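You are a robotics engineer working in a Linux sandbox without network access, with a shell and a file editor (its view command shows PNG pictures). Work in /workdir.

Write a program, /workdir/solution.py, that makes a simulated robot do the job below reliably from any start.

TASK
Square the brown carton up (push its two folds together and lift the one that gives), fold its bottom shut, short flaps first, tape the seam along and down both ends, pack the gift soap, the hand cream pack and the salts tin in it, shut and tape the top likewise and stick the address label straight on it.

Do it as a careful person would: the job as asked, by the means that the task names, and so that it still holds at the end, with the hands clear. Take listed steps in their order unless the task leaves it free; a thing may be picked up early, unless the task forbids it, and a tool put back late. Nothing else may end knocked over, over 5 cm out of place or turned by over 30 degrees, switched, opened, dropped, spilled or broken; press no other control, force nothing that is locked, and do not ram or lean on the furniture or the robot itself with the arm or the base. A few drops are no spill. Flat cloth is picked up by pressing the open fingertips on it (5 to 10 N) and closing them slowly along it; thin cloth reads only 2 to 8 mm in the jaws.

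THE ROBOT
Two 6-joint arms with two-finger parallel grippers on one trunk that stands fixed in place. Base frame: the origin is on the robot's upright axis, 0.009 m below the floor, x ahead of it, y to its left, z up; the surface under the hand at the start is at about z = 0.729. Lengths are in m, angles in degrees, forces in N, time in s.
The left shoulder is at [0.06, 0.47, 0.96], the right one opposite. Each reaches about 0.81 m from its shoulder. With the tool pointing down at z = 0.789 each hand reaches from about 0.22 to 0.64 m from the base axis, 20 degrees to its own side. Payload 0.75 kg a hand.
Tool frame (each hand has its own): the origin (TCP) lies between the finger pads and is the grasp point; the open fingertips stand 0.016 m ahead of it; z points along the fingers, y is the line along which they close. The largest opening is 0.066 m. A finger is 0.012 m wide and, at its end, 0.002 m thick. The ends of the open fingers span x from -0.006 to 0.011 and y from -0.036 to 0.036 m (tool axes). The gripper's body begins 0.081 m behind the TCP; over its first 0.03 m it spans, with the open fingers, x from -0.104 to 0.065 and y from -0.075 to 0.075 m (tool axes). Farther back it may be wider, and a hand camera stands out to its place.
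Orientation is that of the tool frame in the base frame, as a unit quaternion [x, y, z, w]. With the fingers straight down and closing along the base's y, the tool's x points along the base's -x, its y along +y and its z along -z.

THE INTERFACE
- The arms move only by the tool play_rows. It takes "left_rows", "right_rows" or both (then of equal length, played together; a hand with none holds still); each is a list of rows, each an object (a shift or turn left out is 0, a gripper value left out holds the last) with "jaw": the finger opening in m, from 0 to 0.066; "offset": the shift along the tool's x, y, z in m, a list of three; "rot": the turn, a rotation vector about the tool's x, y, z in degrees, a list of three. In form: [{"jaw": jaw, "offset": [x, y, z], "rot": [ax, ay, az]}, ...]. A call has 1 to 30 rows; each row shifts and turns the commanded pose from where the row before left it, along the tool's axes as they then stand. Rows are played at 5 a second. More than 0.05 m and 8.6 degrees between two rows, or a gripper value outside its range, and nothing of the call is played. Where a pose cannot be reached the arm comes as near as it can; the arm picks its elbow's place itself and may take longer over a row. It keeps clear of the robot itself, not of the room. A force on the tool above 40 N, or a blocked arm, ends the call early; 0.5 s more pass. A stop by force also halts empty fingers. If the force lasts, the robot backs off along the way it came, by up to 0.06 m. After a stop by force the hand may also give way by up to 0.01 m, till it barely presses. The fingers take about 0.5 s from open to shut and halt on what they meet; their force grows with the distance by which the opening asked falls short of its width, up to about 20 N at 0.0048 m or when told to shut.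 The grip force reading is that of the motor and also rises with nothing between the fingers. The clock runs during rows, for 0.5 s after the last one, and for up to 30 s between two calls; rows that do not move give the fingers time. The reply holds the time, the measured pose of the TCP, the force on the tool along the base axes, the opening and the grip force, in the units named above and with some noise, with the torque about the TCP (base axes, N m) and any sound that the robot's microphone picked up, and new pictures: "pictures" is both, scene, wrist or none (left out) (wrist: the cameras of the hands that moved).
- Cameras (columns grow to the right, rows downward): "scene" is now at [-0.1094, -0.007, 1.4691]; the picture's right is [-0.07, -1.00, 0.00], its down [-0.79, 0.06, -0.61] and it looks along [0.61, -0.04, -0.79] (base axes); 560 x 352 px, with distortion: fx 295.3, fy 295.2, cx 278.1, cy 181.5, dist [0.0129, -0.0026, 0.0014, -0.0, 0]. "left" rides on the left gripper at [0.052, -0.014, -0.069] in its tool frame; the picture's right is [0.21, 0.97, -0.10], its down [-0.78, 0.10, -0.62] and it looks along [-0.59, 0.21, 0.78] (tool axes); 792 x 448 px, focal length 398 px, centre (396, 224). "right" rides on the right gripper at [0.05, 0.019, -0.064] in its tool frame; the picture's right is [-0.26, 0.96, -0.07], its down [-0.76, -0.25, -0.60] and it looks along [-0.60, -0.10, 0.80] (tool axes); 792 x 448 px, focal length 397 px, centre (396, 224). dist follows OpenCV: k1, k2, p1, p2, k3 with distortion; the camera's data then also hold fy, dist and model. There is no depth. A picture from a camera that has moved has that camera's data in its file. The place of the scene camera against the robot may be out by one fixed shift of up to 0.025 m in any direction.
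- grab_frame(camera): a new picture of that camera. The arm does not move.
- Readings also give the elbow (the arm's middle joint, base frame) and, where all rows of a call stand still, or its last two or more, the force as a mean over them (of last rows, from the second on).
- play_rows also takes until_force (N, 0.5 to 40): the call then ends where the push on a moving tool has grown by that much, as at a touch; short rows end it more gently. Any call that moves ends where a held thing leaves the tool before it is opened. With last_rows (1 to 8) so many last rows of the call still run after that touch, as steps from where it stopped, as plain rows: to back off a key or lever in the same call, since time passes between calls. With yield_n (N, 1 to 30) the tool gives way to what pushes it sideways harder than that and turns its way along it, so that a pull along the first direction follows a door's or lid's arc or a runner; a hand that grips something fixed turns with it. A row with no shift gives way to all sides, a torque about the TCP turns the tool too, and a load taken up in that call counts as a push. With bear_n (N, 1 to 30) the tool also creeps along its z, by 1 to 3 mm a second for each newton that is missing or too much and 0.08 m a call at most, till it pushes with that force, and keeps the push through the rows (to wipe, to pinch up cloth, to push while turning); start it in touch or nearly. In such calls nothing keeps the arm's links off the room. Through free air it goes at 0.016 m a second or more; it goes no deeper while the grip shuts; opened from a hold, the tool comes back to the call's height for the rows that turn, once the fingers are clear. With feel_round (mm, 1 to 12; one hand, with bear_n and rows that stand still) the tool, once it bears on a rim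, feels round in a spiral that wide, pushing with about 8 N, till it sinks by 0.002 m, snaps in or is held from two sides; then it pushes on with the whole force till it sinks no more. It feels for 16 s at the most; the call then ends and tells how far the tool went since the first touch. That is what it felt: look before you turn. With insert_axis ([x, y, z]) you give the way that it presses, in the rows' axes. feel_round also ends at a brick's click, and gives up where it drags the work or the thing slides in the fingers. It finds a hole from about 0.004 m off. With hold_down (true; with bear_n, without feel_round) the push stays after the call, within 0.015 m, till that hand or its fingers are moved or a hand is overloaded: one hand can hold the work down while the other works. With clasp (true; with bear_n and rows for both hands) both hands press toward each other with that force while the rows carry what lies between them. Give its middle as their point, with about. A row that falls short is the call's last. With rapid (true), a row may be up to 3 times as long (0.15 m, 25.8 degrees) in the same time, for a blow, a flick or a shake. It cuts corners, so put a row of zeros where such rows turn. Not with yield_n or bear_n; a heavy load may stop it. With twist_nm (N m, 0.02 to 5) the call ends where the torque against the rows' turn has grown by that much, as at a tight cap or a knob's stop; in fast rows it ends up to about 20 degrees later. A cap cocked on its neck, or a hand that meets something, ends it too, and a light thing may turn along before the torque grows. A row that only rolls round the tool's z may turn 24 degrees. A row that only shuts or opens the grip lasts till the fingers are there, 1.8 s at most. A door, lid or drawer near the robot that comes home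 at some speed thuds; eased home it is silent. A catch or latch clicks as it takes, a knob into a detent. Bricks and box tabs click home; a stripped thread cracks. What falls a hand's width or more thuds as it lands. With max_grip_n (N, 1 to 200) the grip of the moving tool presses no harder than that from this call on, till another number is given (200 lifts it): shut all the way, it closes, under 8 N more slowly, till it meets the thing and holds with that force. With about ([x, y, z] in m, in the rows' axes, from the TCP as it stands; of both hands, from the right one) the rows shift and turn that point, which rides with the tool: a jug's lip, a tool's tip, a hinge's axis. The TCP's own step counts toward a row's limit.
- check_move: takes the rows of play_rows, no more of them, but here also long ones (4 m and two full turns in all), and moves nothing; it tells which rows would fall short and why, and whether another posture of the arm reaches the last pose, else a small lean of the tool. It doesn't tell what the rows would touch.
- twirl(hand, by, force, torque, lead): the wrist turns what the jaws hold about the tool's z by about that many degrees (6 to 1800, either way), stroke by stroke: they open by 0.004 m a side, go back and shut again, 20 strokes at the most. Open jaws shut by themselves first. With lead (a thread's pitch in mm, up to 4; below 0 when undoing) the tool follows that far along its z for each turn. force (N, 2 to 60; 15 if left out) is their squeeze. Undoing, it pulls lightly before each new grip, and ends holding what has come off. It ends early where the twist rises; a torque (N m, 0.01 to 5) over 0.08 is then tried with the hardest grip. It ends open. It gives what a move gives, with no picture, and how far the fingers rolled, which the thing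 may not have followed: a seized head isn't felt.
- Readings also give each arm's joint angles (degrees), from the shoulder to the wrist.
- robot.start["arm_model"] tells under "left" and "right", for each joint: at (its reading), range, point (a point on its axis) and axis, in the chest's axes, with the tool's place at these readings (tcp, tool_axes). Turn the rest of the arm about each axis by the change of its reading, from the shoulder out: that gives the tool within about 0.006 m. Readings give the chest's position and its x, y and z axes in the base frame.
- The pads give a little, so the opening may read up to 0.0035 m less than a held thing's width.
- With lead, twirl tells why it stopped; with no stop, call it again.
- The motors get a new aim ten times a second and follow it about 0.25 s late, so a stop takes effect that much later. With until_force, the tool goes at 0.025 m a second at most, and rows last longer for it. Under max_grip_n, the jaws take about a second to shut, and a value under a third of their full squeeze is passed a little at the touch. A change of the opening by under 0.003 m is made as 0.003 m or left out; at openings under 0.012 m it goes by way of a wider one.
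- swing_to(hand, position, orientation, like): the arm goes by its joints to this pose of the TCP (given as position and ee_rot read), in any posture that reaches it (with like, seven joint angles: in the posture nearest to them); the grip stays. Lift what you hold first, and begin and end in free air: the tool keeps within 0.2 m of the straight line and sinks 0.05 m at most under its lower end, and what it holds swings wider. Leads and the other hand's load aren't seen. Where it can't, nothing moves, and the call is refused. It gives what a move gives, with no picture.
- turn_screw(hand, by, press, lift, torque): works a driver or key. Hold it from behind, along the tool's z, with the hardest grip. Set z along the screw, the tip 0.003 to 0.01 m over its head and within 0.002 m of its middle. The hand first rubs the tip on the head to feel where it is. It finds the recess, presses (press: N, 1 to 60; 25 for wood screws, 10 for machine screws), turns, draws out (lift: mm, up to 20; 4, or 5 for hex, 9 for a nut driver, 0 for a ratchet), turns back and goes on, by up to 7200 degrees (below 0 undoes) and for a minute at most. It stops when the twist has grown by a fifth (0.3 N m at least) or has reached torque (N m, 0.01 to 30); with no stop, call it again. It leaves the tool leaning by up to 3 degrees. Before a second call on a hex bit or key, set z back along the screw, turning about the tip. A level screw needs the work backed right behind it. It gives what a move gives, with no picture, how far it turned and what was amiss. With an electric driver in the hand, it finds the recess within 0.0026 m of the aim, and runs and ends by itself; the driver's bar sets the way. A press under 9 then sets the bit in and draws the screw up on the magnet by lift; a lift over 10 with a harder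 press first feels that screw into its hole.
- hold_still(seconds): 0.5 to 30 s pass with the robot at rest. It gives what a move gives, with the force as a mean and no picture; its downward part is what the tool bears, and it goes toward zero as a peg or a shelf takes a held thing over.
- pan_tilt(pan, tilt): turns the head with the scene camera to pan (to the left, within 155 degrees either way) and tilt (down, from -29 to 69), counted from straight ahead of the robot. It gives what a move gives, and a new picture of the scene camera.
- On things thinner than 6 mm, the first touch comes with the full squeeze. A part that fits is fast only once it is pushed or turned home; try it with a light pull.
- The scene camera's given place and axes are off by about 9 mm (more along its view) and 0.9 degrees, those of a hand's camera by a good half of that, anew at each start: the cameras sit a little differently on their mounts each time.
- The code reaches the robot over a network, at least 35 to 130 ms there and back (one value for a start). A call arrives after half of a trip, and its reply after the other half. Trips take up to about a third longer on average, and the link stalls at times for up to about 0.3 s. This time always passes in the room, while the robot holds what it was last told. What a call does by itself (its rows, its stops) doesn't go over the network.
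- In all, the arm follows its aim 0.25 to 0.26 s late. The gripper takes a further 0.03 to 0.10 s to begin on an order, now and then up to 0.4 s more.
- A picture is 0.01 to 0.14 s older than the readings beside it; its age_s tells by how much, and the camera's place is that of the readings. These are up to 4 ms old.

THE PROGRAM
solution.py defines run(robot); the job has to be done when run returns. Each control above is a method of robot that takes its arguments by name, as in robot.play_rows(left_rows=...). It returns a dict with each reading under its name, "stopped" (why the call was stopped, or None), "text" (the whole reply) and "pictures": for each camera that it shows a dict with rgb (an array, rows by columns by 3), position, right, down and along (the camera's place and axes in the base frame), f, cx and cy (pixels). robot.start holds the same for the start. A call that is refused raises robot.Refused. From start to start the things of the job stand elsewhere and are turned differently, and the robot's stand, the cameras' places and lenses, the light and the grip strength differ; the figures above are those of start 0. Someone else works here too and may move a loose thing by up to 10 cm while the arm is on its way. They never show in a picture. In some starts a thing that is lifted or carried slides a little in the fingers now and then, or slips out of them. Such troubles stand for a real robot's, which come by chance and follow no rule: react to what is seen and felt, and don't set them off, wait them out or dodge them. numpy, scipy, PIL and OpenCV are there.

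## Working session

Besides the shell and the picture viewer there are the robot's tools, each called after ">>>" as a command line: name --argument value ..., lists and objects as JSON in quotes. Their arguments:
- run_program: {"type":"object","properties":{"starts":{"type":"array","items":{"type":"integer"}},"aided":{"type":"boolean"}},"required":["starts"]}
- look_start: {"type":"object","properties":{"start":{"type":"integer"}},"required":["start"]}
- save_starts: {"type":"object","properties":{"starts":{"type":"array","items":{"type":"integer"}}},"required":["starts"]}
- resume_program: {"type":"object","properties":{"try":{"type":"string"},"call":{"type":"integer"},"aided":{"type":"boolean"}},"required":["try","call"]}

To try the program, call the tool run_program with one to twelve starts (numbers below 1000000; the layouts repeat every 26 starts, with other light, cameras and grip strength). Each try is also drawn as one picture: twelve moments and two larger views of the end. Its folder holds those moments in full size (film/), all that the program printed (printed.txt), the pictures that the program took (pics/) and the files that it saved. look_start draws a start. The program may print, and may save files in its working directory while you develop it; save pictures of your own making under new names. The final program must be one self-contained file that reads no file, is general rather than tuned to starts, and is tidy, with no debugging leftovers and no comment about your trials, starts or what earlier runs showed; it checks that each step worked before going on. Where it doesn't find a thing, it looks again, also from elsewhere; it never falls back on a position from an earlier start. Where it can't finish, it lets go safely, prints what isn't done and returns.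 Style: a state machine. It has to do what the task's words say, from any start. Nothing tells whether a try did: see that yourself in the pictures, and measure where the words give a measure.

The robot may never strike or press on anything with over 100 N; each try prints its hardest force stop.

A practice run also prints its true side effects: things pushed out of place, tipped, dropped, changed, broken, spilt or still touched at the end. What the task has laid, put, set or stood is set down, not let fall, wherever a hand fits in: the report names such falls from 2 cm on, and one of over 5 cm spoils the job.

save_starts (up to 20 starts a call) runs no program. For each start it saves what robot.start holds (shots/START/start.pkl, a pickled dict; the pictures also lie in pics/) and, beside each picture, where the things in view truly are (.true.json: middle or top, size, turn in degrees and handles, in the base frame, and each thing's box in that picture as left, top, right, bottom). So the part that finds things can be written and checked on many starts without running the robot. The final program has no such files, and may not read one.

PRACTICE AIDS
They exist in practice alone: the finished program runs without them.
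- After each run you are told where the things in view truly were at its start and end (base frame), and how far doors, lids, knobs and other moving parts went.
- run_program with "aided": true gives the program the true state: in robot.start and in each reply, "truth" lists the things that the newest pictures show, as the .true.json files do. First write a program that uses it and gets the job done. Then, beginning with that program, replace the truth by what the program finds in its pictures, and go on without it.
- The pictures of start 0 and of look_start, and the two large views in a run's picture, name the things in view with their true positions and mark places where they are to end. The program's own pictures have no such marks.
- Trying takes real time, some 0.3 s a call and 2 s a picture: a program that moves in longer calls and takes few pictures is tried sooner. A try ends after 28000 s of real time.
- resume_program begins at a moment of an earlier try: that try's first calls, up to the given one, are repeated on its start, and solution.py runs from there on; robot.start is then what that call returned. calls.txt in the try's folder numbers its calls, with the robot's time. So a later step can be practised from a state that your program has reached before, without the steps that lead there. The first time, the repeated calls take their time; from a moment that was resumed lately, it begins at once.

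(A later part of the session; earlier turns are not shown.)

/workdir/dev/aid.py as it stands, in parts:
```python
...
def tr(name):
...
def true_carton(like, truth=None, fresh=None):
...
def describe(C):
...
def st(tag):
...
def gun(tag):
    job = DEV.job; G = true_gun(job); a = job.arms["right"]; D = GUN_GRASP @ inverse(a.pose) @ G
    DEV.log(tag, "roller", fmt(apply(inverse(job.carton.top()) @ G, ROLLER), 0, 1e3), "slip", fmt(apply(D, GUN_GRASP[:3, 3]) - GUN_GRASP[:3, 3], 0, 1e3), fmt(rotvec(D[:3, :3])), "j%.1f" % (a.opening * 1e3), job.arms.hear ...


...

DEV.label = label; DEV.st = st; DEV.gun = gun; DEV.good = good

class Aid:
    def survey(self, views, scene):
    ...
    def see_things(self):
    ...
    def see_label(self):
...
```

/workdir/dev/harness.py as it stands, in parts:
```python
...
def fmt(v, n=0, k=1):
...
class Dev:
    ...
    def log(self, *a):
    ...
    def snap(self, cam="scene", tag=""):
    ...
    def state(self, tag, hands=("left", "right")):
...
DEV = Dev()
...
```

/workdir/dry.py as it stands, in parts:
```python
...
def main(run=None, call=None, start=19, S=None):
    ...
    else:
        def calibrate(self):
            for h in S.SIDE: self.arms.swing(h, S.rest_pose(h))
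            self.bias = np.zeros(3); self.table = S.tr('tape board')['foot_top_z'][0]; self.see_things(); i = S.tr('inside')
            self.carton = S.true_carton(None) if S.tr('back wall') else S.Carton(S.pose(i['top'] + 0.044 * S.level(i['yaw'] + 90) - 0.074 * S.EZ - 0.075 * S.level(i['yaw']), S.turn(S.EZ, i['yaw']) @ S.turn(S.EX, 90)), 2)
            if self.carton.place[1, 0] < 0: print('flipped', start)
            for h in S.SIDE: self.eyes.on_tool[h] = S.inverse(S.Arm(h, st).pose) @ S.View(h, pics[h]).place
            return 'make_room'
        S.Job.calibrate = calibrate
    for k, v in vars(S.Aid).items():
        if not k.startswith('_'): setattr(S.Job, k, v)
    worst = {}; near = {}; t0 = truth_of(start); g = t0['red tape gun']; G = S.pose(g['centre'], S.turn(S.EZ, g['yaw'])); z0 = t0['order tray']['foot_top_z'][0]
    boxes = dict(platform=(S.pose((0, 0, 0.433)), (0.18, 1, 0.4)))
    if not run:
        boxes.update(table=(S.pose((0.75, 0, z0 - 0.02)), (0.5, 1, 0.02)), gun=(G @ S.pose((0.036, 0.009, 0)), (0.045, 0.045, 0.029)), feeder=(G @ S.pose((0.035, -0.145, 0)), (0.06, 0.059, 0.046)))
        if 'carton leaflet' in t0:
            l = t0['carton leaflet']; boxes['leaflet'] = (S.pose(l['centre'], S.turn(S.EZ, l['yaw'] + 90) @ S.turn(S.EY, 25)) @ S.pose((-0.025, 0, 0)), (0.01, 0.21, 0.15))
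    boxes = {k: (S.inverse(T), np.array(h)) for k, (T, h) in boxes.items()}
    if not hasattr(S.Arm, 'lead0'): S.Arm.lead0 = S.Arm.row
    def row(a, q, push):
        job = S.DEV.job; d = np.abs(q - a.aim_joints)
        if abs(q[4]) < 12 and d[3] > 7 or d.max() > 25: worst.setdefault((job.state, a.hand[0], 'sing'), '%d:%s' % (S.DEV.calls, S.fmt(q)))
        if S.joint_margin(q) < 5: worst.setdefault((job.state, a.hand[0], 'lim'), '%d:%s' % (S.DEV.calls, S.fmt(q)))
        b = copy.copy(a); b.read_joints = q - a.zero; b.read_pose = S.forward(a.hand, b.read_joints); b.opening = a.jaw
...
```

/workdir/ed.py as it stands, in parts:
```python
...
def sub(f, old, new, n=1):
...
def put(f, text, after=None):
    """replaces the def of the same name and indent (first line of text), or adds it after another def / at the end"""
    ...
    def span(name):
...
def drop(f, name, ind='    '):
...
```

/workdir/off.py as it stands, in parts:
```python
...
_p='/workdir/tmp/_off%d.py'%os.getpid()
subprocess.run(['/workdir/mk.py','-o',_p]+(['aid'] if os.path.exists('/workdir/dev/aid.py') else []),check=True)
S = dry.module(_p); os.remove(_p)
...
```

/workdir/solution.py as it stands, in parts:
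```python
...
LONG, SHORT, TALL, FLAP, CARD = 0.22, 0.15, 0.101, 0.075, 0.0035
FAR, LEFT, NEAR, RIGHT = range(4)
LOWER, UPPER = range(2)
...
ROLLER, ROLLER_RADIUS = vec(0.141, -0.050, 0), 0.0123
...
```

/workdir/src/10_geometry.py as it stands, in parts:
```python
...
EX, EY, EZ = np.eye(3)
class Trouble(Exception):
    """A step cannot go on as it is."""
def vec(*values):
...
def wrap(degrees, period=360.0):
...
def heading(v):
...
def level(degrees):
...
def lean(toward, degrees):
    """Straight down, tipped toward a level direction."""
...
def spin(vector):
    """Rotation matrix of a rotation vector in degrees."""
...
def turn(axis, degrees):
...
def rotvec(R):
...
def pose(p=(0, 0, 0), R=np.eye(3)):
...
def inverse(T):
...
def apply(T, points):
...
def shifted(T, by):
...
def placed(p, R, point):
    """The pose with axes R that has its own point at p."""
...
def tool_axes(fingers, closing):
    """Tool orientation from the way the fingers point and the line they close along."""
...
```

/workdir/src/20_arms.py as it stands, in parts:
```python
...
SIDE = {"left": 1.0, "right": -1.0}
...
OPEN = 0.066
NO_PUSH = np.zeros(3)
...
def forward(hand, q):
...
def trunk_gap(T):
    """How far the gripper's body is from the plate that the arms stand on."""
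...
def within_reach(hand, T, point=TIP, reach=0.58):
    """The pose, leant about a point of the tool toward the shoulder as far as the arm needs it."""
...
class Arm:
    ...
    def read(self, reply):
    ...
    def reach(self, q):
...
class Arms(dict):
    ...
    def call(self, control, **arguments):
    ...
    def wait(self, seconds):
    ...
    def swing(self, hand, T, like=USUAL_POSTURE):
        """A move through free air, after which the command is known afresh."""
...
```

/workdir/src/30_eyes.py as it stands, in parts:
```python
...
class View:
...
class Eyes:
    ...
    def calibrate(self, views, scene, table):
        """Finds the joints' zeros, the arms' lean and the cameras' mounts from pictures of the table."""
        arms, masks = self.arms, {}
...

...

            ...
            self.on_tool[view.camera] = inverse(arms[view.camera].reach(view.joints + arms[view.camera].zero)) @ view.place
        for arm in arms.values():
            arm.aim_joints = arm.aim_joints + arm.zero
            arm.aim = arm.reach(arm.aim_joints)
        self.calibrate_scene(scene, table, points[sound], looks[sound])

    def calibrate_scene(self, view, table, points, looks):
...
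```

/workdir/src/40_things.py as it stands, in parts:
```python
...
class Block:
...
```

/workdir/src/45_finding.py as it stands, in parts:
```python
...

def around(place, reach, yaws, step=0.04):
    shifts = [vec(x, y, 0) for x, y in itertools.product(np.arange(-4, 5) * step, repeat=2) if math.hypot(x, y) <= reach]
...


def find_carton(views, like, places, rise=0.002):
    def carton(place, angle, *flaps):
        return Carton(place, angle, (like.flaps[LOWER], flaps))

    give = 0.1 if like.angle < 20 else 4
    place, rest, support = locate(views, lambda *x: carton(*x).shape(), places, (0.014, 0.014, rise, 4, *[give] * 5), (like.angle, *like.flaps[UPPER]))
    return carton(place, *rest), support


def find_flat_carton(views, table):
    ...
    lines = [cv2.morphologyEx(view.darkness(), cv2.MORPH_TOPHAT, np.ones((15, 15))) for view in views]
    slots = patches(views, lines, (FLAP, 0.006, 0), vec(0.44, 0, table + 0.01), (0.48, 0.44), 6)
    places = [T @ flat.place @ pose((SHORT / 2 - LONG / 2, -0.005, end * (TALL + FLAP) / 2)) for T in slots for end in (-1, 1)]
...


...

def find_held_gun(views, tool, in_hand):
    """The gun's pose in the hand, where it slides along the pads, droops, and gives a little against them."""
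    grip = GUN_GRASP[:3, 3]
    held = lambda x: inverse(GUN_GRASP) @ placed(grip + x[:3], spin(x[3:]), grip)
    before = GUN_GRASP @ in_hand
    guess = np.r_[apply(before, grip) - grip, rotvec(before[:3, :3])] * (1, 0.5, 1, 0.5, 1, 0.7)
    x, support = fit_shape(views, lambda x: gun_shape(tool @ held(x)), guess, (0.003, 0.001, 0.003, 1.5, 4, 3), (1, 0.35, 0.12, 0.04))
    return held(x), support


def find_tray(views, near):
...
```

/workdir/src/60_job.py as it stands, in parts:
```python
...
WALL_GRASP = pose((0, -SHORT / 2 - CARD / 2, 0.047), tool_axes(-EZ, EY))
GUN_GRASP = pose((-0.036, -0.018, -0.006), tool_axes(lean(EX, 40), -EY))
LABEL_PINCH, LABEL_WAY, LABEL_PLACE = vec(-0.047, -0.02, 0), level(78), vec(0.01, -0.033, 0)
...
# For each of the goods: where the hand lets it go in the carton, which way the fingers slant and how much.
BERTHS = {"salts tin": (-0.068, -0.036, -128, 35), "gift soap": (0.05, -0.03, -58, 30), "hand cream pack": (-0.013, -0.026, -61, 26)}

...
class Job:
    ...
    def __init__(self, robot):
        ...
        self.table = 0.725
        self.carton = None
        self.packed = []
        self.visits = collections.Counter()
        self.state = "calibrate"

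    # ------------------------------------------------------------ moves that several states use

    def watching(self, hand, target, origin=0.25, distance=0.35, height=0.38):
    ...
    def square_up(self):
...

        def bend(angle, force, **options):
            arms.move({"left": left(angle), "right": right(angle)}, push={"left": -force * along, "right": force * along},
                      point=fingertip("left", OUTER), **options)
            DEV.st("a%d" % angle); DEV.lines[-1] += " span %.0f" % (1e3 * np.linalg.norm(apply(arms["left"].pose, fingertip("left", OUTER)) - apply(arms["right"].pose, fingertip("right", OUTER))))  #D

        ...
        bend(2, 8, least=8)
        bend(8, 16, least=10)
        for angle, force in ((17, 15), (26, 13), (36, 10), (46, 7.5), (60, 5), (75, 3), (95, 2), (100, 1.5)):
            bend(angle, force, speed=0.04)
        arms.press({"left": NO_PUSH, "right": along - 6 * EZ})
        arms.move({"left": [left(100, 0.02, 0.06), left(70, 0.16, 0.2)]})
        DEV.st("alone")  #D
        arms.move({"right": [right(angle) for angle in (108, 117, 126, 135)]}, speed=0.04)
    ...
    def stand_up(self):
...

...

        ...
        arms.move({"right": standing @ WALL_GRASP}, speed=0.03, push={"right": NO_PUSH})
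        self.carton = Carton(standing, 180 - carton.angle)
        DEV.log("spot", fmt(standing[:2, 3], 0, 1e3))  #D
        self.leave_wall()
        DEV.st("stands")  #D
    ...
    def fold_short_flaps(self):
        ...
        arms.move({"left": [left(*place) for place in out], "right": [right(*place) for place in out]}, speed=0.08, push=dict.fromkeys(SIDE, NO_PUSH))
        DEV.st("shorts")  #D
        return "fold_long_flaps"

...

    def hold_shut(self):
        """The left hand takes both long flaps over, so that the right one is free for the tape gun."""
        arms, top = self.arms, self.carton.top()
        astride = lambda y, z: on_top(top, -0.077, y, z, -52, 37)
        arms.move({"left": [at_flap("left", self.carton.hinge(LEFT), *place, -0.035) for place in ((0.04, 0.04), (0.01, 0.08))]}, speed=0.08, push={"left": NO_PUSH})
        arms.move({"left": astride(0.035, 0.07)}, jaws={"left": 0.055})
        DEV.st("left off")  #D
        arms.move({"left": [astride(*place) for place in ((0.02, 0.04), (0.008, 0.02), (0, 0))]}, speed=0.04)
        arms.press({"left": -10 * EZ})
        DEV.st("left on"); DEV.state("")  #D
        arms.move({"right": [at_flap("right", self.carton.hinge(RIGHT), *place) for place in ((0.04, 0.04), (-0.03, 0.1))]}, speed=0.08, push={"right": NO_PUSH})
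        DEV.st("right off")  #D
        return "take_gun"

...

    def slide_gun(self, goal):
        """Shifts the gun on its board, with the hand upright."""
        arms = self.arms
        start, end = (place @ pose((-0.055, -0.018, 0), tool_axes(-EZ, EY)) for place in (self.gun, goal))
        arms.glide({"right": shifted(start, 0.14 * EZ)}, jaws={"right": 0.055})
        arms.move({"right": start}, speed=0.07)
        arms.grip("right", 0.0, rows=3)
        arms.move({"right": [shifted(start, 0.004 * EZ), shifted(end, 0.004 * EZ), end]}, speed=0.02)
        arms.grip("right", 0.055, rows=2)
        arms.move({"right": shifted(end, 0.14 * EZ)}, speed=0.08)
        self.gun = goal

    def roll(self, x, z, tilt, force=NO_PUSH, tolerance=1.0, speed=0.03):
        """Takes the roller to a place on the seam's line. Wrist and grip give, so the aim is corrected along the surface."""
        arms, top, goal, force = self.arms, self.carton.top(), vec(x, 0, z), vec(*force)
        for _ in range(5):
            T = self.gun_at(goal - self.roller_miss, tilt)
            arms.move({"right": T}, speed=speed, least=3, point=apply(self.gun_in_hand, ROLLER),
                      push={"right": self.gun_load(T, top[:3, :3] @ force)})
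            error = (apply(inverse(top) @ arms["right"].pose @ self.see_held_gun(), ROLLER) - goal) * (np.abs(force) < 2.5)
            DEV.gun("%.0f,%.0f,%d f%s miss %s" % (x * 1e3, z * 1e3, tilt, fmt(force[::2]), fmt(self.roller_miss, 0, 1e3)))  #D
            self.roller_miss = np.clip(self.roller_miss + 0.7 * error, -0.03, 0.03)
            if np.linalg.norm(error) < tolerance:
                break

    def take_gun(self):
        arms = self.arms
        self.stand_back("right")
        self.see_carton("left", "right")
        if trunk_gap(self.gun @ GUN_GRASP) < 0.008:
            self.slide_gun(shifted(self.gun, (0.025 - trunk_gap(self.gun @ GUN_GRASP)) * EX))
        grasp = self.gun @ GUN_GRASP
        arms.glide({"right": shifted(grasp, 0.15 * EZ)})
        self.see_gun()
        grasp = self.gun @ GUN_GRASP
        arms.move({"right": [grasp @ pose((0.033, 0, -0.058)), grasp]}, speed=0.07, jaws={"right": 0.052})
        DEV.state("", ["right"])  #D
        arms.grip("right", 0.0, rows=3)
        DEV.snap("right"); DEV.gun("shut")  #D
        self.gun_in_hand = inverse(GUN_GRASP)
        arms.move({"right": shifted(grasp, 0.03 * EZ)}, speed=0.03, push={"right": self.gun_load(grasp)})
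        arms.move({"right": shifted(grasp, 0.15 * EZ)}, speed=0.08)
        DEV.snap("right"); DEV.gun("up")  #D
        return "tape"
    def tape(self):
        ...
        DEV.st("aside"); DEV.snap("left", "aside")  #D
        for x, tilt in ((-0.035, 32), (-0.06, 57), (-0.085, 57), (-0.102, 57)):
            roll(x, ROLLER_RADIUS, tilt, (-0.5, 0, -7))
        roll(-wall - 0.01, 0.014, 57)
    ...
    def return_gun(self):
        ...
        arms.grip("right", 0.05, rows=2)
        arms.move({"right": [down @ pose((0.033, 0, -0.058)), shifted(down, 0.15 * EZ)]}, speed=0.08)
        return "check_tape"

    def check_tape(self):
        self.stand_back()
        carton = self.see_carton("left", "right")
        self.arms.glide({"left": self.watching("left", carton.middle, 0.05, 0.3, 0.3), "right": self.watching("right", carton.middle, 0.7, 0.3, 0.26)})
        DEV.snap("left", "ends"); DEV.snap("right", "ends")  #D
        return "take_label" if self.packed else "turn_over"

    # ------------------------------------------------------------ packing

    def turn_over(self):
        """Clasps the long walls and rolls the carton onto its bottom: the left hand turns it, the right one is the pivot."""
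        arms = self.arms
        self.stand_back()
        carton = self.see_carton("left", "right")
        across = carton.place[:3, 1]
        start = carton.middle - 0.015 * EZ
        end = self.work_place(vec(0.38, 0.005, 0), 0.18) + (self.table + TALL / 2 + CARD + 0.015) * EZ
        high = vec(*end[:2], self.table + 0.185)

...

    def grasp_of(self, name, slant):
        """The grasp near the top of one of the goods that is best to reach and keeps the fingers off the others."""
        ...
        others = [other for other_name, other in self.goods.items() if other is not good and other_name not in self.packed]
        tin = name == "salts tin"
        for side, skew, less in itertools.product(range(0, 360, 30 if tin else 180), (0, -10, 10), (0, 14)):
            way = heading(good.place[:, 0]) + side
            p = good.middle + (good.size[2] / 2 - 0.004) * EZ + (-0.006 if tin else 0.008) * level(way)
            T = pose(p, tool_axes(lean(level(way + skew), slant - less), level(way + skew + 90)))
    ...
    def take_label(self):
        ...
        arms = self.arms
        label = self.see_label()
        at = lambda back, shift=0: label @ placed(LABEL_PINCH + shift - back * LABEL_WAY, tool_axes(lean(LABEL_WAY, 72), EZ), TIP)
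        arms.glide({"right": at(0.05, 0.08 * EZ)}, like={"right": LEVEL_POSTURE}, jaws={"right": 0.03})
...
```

View /workdir/tmp/a.png

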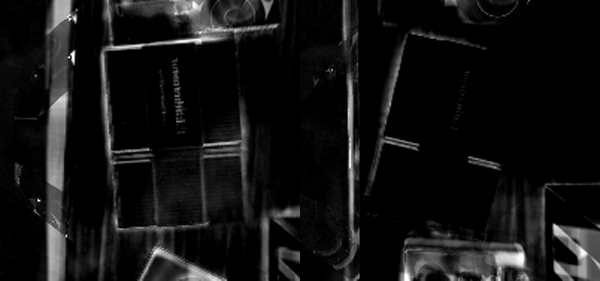

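```bash
cd /workdir && cp -r src tmp/src_before_vision && ./py - <<'E'
from ed import *
# ---- eyes
sub(30,'''        for arm in arms.values():
            arm.aim_joints = arm.aim_joints + arm.zero
            arm.aim = arm.reach(arm.aim_joints)
        self.calibrate_scene(scene, table, points[sound], looks[sound])
''','''        for arm in arms.values():
            arm.aim, arm.aim_joints = arm.pose, arm.joints
        self.calibrate_scene(scene, table, points[sound], looks[sound])
        return points[sound]
''')
sub(30,'''and the cameras' mounts from pictures of the table."""''','''and the cameras' mounts from pictures of the table. Gives the landmarks."""''')
sub(45,"(0.48, 0.44), 6)","(0.48, 0.44), 10)")
put(45,'''def find_held_gun(views, tool, in_hand):
    """The gun's pose in the hand, where it slides along the pads, droops, and gives a little against them; and the support."""
    grip, before = GUN_GRASP[:3, 3], GUN_GRASP @ in_hand
    held = lambda x: inverse(GUN_GRASP) @ placed(grip + x[:3], spin(x[3:]), grip)
    fit = lambda guess: fit_shape(views, lambda x: gun_shape(tool @ held(x)), guess, (0.0025, 0.001, 0.0025, 1, 2.5, 3.5), (1, 0.35, 0.12, 0.04))
    best = fit(np.r_[apply(before, grip) - grip, rotvec(before[:3, :3])] * (1, 0.5, 1, 0.5, 1, 0.7))
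    if best[1] < 0.55:
        best = max(best, *[fit((x, 0, 0, 0, droop, 0)) for x in (-0.006, 0.002, 0.01, 0.018) for droop in (0, 8, 16)], key=lambda found: found[1])
    return held(best[0]), best[1]
''')
put(45,'''def find_carton(views, like, places, rise=0.002):
    """The best fit of a carton that is about like the given one and near one of the places, and the support."""
    carton = lambda place, angle, *flaps: Carton(place, angle, (like.flaps[LOWER], flaps))
    give = 0.1 if like.angle < 3 else 4
    place, rest, support = locate(views, lambda *x: carton(*x).shape(), places, (0.014, 0.014, rise, 4, *[give] * 5), (like.angle, *like.flaps[UPPER]))
    return carton(place, *rest), support
''')
put(45,'''def find_fold(views, carton, side):
    """How far one of the upper flaps is folded in."""
    def shape(x):
        other = Carton(carton.place, carton.angle, carton.flaps)
        other.flaps[UPPER, side] = x[0]
        return other.shape()

    return max((fit_shape(views, shape, [fold], [7], (1, 0.3)) for fold in range(-20, 121, 20)), key=lambda fit: fit[1])[0][0]
''','find_carton')
# ---- job
sub(60,'''BERTHS = {"salts tin": (-0.068, -0.036, -128, 35), "gift soap": (0.05, -0.03, -58, 30), "hand cream pack": (-0.013, -0.026, -61, 26)}''',
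'''BERTHS = {TIN: (-0.064, -0.036, -129, 35), SOAP: (0.049, -0.016, -61, 25), CREAM: (-0.012, -0.016, -61, 25)}''')
put(60,'''    def calibrate(self):
        for hand in SIDE:
            self.arms.swing(hand, rest_pose(hand))
        self.arms.call("pan_tilt", pan=0, tilt=50)
        scene, views = self.eyes.look("scene"), []
        for hand in SIDE:
            for q in SURVEY_POSTURES + vec(3, 0, 0, 0, 0, 8) * (self.visits["calibrate"] - 1):
                self.arms.swing(hand, forward(hand, q), like=q)
                self.arms.wait(0.5)
                views.append(self.eyes.look(hand))
            self.arms.swing(hand, rest_pose(hand))
        points = self.eyes.calibrate(views, scene, self.table)
        self.table = np.median(points[np.argsort(np.linalg.norm(points - (0.43, 0, self.table), axis=1))[:400], 2]) - 0.011
        carton = find_flat_carton([scene] + views[::3], self.table)[0]
        carton, support = find_carton(views, carton, [carton.place])
        if support < 0.5:
            raise Trouble("the flat carton is not to be seen")
        DEV.log("table", fmt(self.table - carton.middle[2] + 0.0065, 1, 1e3), "%.2f" % support)  #D
        self.carton, self.table = carton, carton.middle[2] - 0.0065
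        DEV.gauge()  #D
        return "survey"
''')
put(60,'''    def survey(self):
        """Finds the goods, their tray, the tape gun and its board."""
        self.look_down({"left": (0.42, 0.38), "right": (0.43, -0.34)})
        for name in BERTHS:
            self.see_good(name)
        place, size, support = find_tray(self.look("left", "scene"), vec(*np.median([good.middle for good in self.goods.values()], 0)[:2], self.table + 0.006))
        if support < 0.6:
            raise Trouble("the tray is not to be seen")
        self.tray = Block(place, (*(size + 0.007), TRAY_SIZE[2]))
        DEV.found("order tray", place, support)  #D
        self.see_gun()
        self.board = Block(self.gun @ inverse(GUN_ON_BOARD), BOARD_SIZE)
        self.see_board()
        return "make_room"
''','calibrate')
sub(60,'''    # ------------------------------------------------------------ moves that several states use
''','''    # ------------------------------------------------------------ looking

    def look(self, *cameras):
        return [self.eyes.look(camera) for camera in cameras]

    def look_down(self, spots):
        """Brings the hands' cameras over places on the table, from another side after each trouble."""
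        self.arms.glide({hand: self.watching(hand, vec(*spot[:2], self.table), 0.0, (0.06, 0.13, 0.0)[self.troubles % 3], 0.4)
                         for hand, spot in spots.items()}, jaws=dict.fromkeys(spots, OPEN))

    def see_carton(self, *hands, flaps=()):
        views = self.look(*hands, "scene")
        carton, support = find_carton(views, self.carton, [self.carton.place])
        if support < 0.58:
            carton, support = find_carton(views, self.carton, around(self.carton.place, 0.11, (-12, 0, 12)))
        if support < 0.45:
            raise Trouble("the carton is not as it should be")
        for side in flaps:
            carton.flaps[UPPER, side] = find_fold(views, carton, side)
        self.carton = carton
        DEV.carton(support)  #D
        return carton

    def see_good(self, name):
        """Seeks one of the goods beside the carton: on its usual face, else on the others."""
        views, (length, width, height), (good, best) = self.look("left", "scene"), USUAL_SIZE[name], (None, 0.0)
        for k, size in enumerate([(length, width, height), (length, height, width), (width, height, length)][:2 if name == TIN else 3]):
            if best < 0.7:
                found, support = find_good(views, name, size, vec(0.45, 0.36, self.table + 0.004), (0.54, 0.64), k > 0)
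                if support > best + 0.05:
                    good, best = found, support
        if best < 0.35:
            raise Trouble(f"the {name} is not to be seen")
        self.goods[name] = good
        DEV.found(name, good.place, best, good.size)  #D
        return good

    def see_gun(self):
        views = self.look("right", "scene")
        place, _, support = locate(views, gun_shape, [] if self.gun is None else [self.gun], (0.006, 0.006, 0.001, 2))
        if support < 0.7:
            place, _, support = max((place, _, support), find_gun(views, self.table), key=lambda fit: fit[2])
        if support < 0.55:
            raise Trouble("the tape gun is not to be seen")
        self.gun = place
        DEV.found("red tape gun", place, support)  #D

    def see_held_gun(self):
        views = self.look("right", "scene")
        for view in views:
            view.hidden[:] = 0
        held, support = find_held_gun(views, self.arms["right"].pose, self.gun_in_hand)
        DEV.keep["held"] = held, support  #D
        return held if support > 0.4 else self.gun_in_hand

    def see_board(self):
        views, spread = self.look("right", "scene"), (0.012, 0.012, 0.001, 3)
        place, _, support = locate(views, board_shape, [self.board.place], spread)
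        if support < 0.65:
            place, _, support = locate(views, board_shape, around(self.board.place, 0.11, (-10, 0, 10), 0.035), spread)
        if support < 0.45:
            raise Trouble("the tape board is not to be seen")
        self.board.place = place
        DEV.found("tape board", place, support)  #D

    # ------------------------------------------------------------ moves that several states use
''')
sub(45,"yaws, step=0.04):","yaws, step=0.05):")
sub(60,'''        self.carton = None
        self.packed = []
        self.visits = collections.Counter()
''','''        self.carton = self.tray = self.board = self.gun = self.gun_home = None
        self.gun_in_hand, self.roller_miss = inverse(GUN_GRASP), np.zeros(3)
        self.goods, self.packed = {}, []
        self.visits, self.troubles = collections.Counter(), 0
''')
sub(60,'''        bend(8, 16, least=10)
''','''        bend(8, 16, least=10)
        if span() < 0.355:
            raise Trouble("a finger has slipped over its fold")
''')
sub(60,'''            bend(angle, force, speed=0.04)
''','''            bend(angle, force, speed=0.04)
            if abs(span() - np.linalg.norm(LONG * EX + SHORT * level(angle)) - 0.008) > 0.018:
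                raise Trouble("the carton does not open")
''')
sub(60,'''        def bend(angle, force, **options):''','''        def span():
            return math.dist(*[apply(arms[hand].pose, fingertip(hand, OUTER)) for hand in SIDE])

        def bend(angle, force, **options):''')
sub(60,'''np.linalg.norm(apply(arms["left"].pose, fingertip("left", OUTER)) - apply(arms["right"].pose, fingertip("right", OUTER))))  #D''','span())  #D')
sub(60,'''        DEV.st("shorts")  #D
        return "fold_long_flaps"''','''        carton.flaps[UPPER, [FAR, NEAR]] = 85
        self.stand_back()
        folds = self.see_carton("left", "right", flaps=(FAR, NEAR)).flaps[UPPER, [FAR, NEAR]]
        return "fold_long_flaps" if folds.min() > 68 else "fold_short_flaps"''')
sub(60,'''        DEV.st("right off")  #D
''','''        self.carton.flaps[UPPER] = 90
''')
put(60,'''    def roll(self, x, z, tilt, force=NO_PUSH, tolerance=1.0, speed=0.03):
        """Takes the roller to a place on the seam's line. Wrist and grip give, so the aim is corrected along the surface."""
        arms, top, goal, force = self.arms, self.carton.top(), vec(x, 0, z), vec(*force)
        error = lambda held: (apply(inverse(top) @ arms["right"].pose @ held, ROLLER) - goal) * (np.abs(force) < 2.5)
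        for _ in range(5):
            T = self.gun_at(goal - self.roller_miss, tilt)
            arms.move({"right": T}, speed=speed, least=3, point=apply(self.gun_in_hand, ROLLER),
                      push={"right": self.gun_load(T, top[:3, :3] @ force)})
            held = self.see_held_gun()
            DEV.gun("%.0f,%.0f,%d f%s miss %s" % (x * 1e3, z * 1e3, tilt, fmt(force[::2]), fmt(self.roller_miss, 0, 1e3)))  #D
            self.roller_miss = np.clip(self.roller_miss + 0.7 * error(held if force.any() else self.gun_in_hand), -0.03, 0.03)
            if not force.any():
                self.gun_in_hand = held
            if np.linalg.norm(error(held) * (1, 0.5, 1)) < tolerance:
                break
''')
sub(60,'''        for x, tilt in ((-0.035, 32), (-0.06, 57), (-0.085, 57), (-0.102, 57)):
            roll(x, ROLLER_RADIUS, tilt, (-0.5, 0, -7))''','''        self.roller_miss[2] = 0.0
        for x, tilt in ((-0.035, 25), (-0.06, 45), (-0.085, 52), (-0.102, 57)):
            roll(x, ROLLER_RADIUS, tilt, (-0.5, 0, -7))''')
put(60,'''    def grip_gun(self, grasp, way_in, opening):
        """Comes to a grasp of the handle by poses in the gun's frame. Tells whether the gun stayed where it was seen."""
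        arms, seen = self.arms, self.gun
        arms.glide({"right": seen @ shifted(grasp, 0.15 * EZ)})
        for k, T in enumerate([*way_in, grasp]):
            self.see_gun()
            if np.linalg.norm(apply(self.gun, HANDLE) - apply(seen, HANDLE)) > 0.008:
                arms.move({"right": [seen @ back for back in [*way_in[:k][::-1], shifted(grasp, 0.15 * EZ)]]})
                return False
            arms.move({"right": self.gun @ T}, speed=0.07, jaws={"right": opening})
        DEV.state("", ["right"])  #D
        if abs(arms.grip("right", 0.0, rows=3) - HANDLE_SIZE[1]) > 0.004:
            raise Trouble("the fingers have missed the gun's handle")
        return True
''','gun_at')
put(60,'''    def slide_gun(self, goal):
        """Shifts the gun on its board, with the hand upright."""
        arms, grasp = self.arms, pose((-0.055, -0.018, 0), tool_axes(-EZ, EY))
        if self.grip_gun(grasp, [shifted(grasp, 0.05 * EZ)], 0.055):
            end = goal @ grasp
            arms.move({"right": [shifted(arms["right"].aim, 0.004 * EZ), shifted(end, 0.004 * EZ), end]}, speed=0.02)
            arms.grip("right", 0.055, rows=2)
            arms.move({"right": shifted(end, 0.14 * EZ)}, speed=0.08)
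            self.gun = goal
''')
put(60,'''    def take_gun(self):
        arms = self.arms
        self.stand_back("right")
        self.see_carton("left", "right")
        room = trunk_gap(self.gun @ GUN_GRASP)
        if room < 0.008:
            self.gun_home = self.gun
            self.slide_gun(shifted(self.gun, (0.025 - room) * EX))
            return "take_gun"
        if not self.grip_gun(GUN_GRASP, [GUN_GRASP @ pose(share * GUN_WAY_OUT) for share in (1, 0.5)], 0.052):
            return "take_gun"
        grasp, self.gun_in_hand = self.gun @ GUN_GRASP, inverse(GUN_GRASP)
        arms.move({"right": shifted(grasp, 0.03 * EZ)}, speed=0.03, push={"right": self.gun_load(grasp)})
        arms.move({"right": shifted(grasp, 0.15 * EZ)}, speed=0.08)
        self.gun_in_hand = self.see_held_gun()
        DEV.gun("up")  #D
        return "tape"
''')
sub(60,"down @ pose((0.033, 0, -0.058))","down @ pose(GUN_WAY_OUT)")
sub(60,"GUN_GRASP = pose((-0.036, -0.018, -0.006), tool_axes(lean(EX, 40), -EY))","GUN_GRASP, GUN_WAY_OUT = pose((-0.036, -0.018, -0.006), tool_axes(lean(EX, 40), -EY)), vec(0.033, 0, -0.058)")
put(60,'''    def check_tape(self):
        """Sees that the flaps stay shut and that the tape runs all along the seam and down both ends."""
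        self.stand_back()
        carton = self.see_carton("left", "right", flaps=(LEFT, RIGHT))
        if carton.flaps[UPPER, [LEFT, RIGHT]].min() < 70:
            return "fold_long_flaps"
        carton.flaps[UPPER] = 90
        views = self.look("left", "scene")
        self.arms.glide({"right": self.watching("right", carton.middle, 0.7, 0.3, 0.26)})
        bare = bare_length(views + self.look("right"), carton)
        self.stand_back("right")
        DEV.log("bare", bare)  #D
        if bare > 0.015:
            self.arms.glide({"left": self.astride(0.035, 0.07)}, jaws={"left": 0.055})
            self.hold_flaps()
            return "take_gun"
        return "take_label" if self.packed else "turn_over"
''')
put(60,'''    def hold_shut(self):
        """The left hand takes both long flaps over, so that the right one is free for the tape gun."""
        arms = self.arms
        arms.move({"left": [at_flap("left", self.carton.hinge(LEFT), *place, -0.035) for place in ((0.04, 0.04), (0.01, 0.08))]}, speed=0.08, push={"left": NO_PUSH})
        arms.move({"left": self.astride(0.035, 0.07)}, jaws={"left": 0.055})
        self.hold_flaps()
        arms.move({"right": [at_flap("right", self.carton.hinge(RIGHT), *place) for place in ((0.04, 0.04), (-0.03, 0.1))]}, speed=0.08, push={"right": NO_PUSH})
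        self.carton.flaps[UPPER] = 90
        return "take_gun"
''')
put(60,'''    def astride(self, y, z):
        return on_top(self.carton.top(), -0.077, y, z, -52, 37)

    def hold_flaps(self):
        self.arms.move({"left": [self.astride(*place) for place in ((0.02, 0.04), (0.008, 0.02), (0, 0))]}, speed=0.04)
        self.arms.press({"left": -10 * EZ})
        DEV.st("left on"); DEV.state("")  #D
''','fold_long_flaps')
sub(60,"180 - carton.angle)\n        DEV.st(\"turned\")  #D\n        return \"pack\"","180 - carton.angle, carton.flaps[::-1])\n        DEV.st(\"turned\")  #D\n        return \"take_good\"")
put(60,'''    def next_good(self):
        return next((name for name in BERTHS if name not in self.packed), None)

    def take_good(self):
        """Picks the next of the goods up, with a last look from just above it."""
        arms, name = self.arms, self.next_good()
        self.stand_back()
        self.see_carton("left", "right")
        self.look_down({"left": self.goods[name].middle})
        good, *_ = [self.see_good(other) for other in BERTHS if other not in self.packed]
        grasp = self.grasp_of(name)
        arms.glide({"left": within_reach("left", shifted(grasp, 0.09 * EZ))})
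        arms.move({"left": shifted(grasp, 0.035 * EZ)}, speed=0.08)
        arms.settle("left")
        shift = self.shift_of(name)
        if shift is None:
            arms.move({"left": within_reach("left", shifted(grasp, 0.15 * EZ))})
            return "take_good"
        grasp = self.taken_from = shifted(grasp, shift)
        arms.move({"left": [shifted(grasp, 0.03 * EZ), grasp]}, speed=0.03)
        opening = arms.grip("left", 0.0, rows=3, max_grip_n=GOODS_GRIP)
        DEV.good(name, "shut")  #D
        if abs(opening - good.size[1]) > 0.007:
            raise Trouble(f"the fingers have not closed on the {name}")
        arms.move({"left": [shifted(grasp, 0.03 * EZ), within_reach("left", shifted(grasp, 0.09 * EZ))]}, speed=0.08, push={"left": EZ})
        self.check_held(name)
        return "put_good"

    def shift_of(self, name):
        """How far one of the goods is from where it was seen; None if it has been moved away."""
        views, good = self.look("left"), self.goods[name]
        shape = lambda T: good_shape(name, shifted(T, -good.size[2] / 2 * EZ), good.size, good.lying)
        place, _, support = locate(views, shape, [good.place], (0.002, 0.002, 0.0005, 1), merit=lambda found: filling(views, [views[0].tint(*HUE[name])], found))
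        DEV.log("shift", fmt(place[:3, 3] - good.middle, 1, 1e3), "%.2f" % support)  #D
        return place[:3, 3] - good.middle if support > 0.45 else None

    def check_held(self, name):
        if self.arms["left"].opening < self.goods[name].size[1] - 0.01:
            raise Trouble(f"the {name} has slipped out of the fingers")

    def put_good(self):
        """Sets it down in the carton. The hand slants so that its body passes between the flaps."""
        arms, name = self.arms, self.next_good()
        x, y, way, slant = BERTHS[name]

        def at(x_share, y_share, up):
            floor = pose((*self.carton.middle[:2], self.table + 2 * CARD + self.goods[name].size[2]), self.carton.place[:3, :3])
            return floor @ pose((x_share * x, y_share * y, up), tool_axes(lean(level(way), slant), level(way + 90)))

        arms.glide({"left": shifted(at(0, 1, 0.22), 0.25 * EY)})
        self.see_carton("right")
        self.check_held(name)
        arms.glide({"left": within_reach("left", at(0.5, 0.3, 0.2))})
        arms.move({"left": [at(0.6, 0.3, 0.155), at(0.7, 0.9, 0.13), at(0.85, 0.9, 0.09), at(0.95, 0.9, 0.045)]}, speed=0.06)
        arms.settle("left", tolerance=0.002)
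        DEV.good(name, "in"); DEV.st("")  #D
        arms.move({"left": at(1, 1, 0)}, speed=0.03, push={"left": NO_PUSH})
        DEV.good(name, "down"); DEV.st(""); DEV.state("", ["left"])  #D
        self.check_held(name)
        arms.grip("left", min(OPEN, arms["left"].opening + 0.012), rows=2)
        self.packed.append(name)
        arms.move({"left": [at(1, 1, 0.03), at(0.85, 1, 0.09), within_reach("left", at(0.6, 1, 0.19))]}, speed=0.07)
        arms.grip("left", OPEN, max_grip_n=200)
        DEV.good(name, "left")  #D
        return "take_good" if self.next_good() else "check_goods"

    def check_goods(self):
        """Looks into the carton."""
        self.look_down({"left": self.carton.middle})
        views, floor = self.look("left"), vec(*self.carton.middle[:2], self.table + 2 * CARD)
        for name in BERTHS:
            good, support = find_good(views, name, self.goods[name].size, floor, (0.2, 0.16), self.goods[name].lying)
            DEV.found(name, good.place, support, good.size)  #D
        return "fold_short_flaps"
''','turn_over')
drop(60,'pack')
sub(60,"def grasp_of(self, name, slant):","def grasp_of(self, name):")
sub(60,'''        tin = name == "salts tin"
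''','''        tin, slant = name == TIN and not good.lying, BERTHS[name][3]
''')
sub(60,"(-0.006 if tin else 0.008)","(-0.006 if tin else 0.004)")
sub(60,"        label = self.see_label()\n","""        self.look_down({"right": self.board.middle})
        self.see_board()
        label = self.board.place @ LABEL_ON_BOARD
""")
s=open('dev/aid.py').read(); s=s[:s.index('DEV.label = label')]
s=s.replace('''"j%.1f" % (a.opening * 1e3), job.arms.heard''','''"err", fmt(apply(inverse(job.carton.top()) @ a.pose @ DEV.keep["held"][0], ROLLER) - apply(inverse(job.carton.top()) @ G, ROLLER), 0, 1e3), "%.2f" % DEV.keep["held"][1], "j%.1f" % (a.opening * 1e3), job.arms.heard''')
s+='''def gauge():
    job = DEV.job; DEV.snap("scene"); job.bias = job.carton.middle - true_carton(job.carton).middle


def found(name, place, support, size=None):
    t = tr(name)
    DEV.log("found", name[-9:], fmt(place[:3, 3] - t["centre"] - DEV.job.bias, 0, 1e3), "%.0f" % wrap(heading(place[:, 0]) - t.get("yaw", 0), 90), "%.2f" % support, fmt(size - t["size"], 0, 1e3) if size is not None else "")


def seen_carton(support):
    C = DEV.job.carton; T = true_carton(C)
    DEV.log("seen", describe(C), "err", fmt(C.middle - T.middle - DEV.job.bias, 0, 1e3), fmt([heading(C.place[:, 0]) - heading(T.place[:, 0]), C.angle - T.angle, np.abs(C.flaps - T.flaps).max()]), "%.2f" % support)


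DEV.label = label; DEV.st = st; DEV.gun = gun; DEV.good = good; DEV.gauge = gauge; DEV.found = found; DEV.carton = seen_carton
'''
open('dev/aid.py','w').write(s)
s=open('dry.py').read()
s=s.replace("self.see_things(); i =","see_things(self); i =").replace("return 'make_room'","return 'survey'")
s=s.replace('''    for k, v in vars(S.Aid).items():
        if not k.startswith('_'): setattr(S.Job, k, v)
''','''    def see_things(j):
        B = lambda t: S.Block(S.pose(t["centre"], S.turn(S.EZ, t["yaw"])), t["size"])
        j.tray = B(S.tr("order tray")); j.gun = B(S.tr("red tape gun")).place; j.goods = {g: B(S.tr(g)) for g in S.BERTHS}
    J = S.Job; J.see_carton = lambda j, *a, **k: j.carton; J.see_good = lambda j, n: j.goods[n]; J.see_gun = J.see_board = J.check_held = lambda j, *a: None
    J.see_held_gun = lambda j: j.gun_in_hand; J.shift_of = lambda j, n: np.zeros(3); S.bare_length = lambda *a: 0
    S.find_tray = lambda *a: (S.DEV.job.tray.place, S.DEV.job.tray.size[:2] - .007, 1); S.find_good = lambda v, n, *a: (S.DEV.job.goods[n], 1)
    S.DEV.gun = S.DEV.found = S.DEV.st = S.DEV.label = S.DEV.good = lambda *a: None
''')
open('dry.py','w').write(s)
E
sed -n 2,6p dry.py | cut -c1-250
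```

```text
import sys, pickle, numpy as np, show, importlib.util, os, json, glob, copy, clear
def module(path='/workdir/solution.py'):
    spec = importlib.util.spec_from_file_location('S', path); S = importlib.util.module_from_spec(spec); spec.loader.exec_module(S); return S
def truth_of(s):
    out = {}
```

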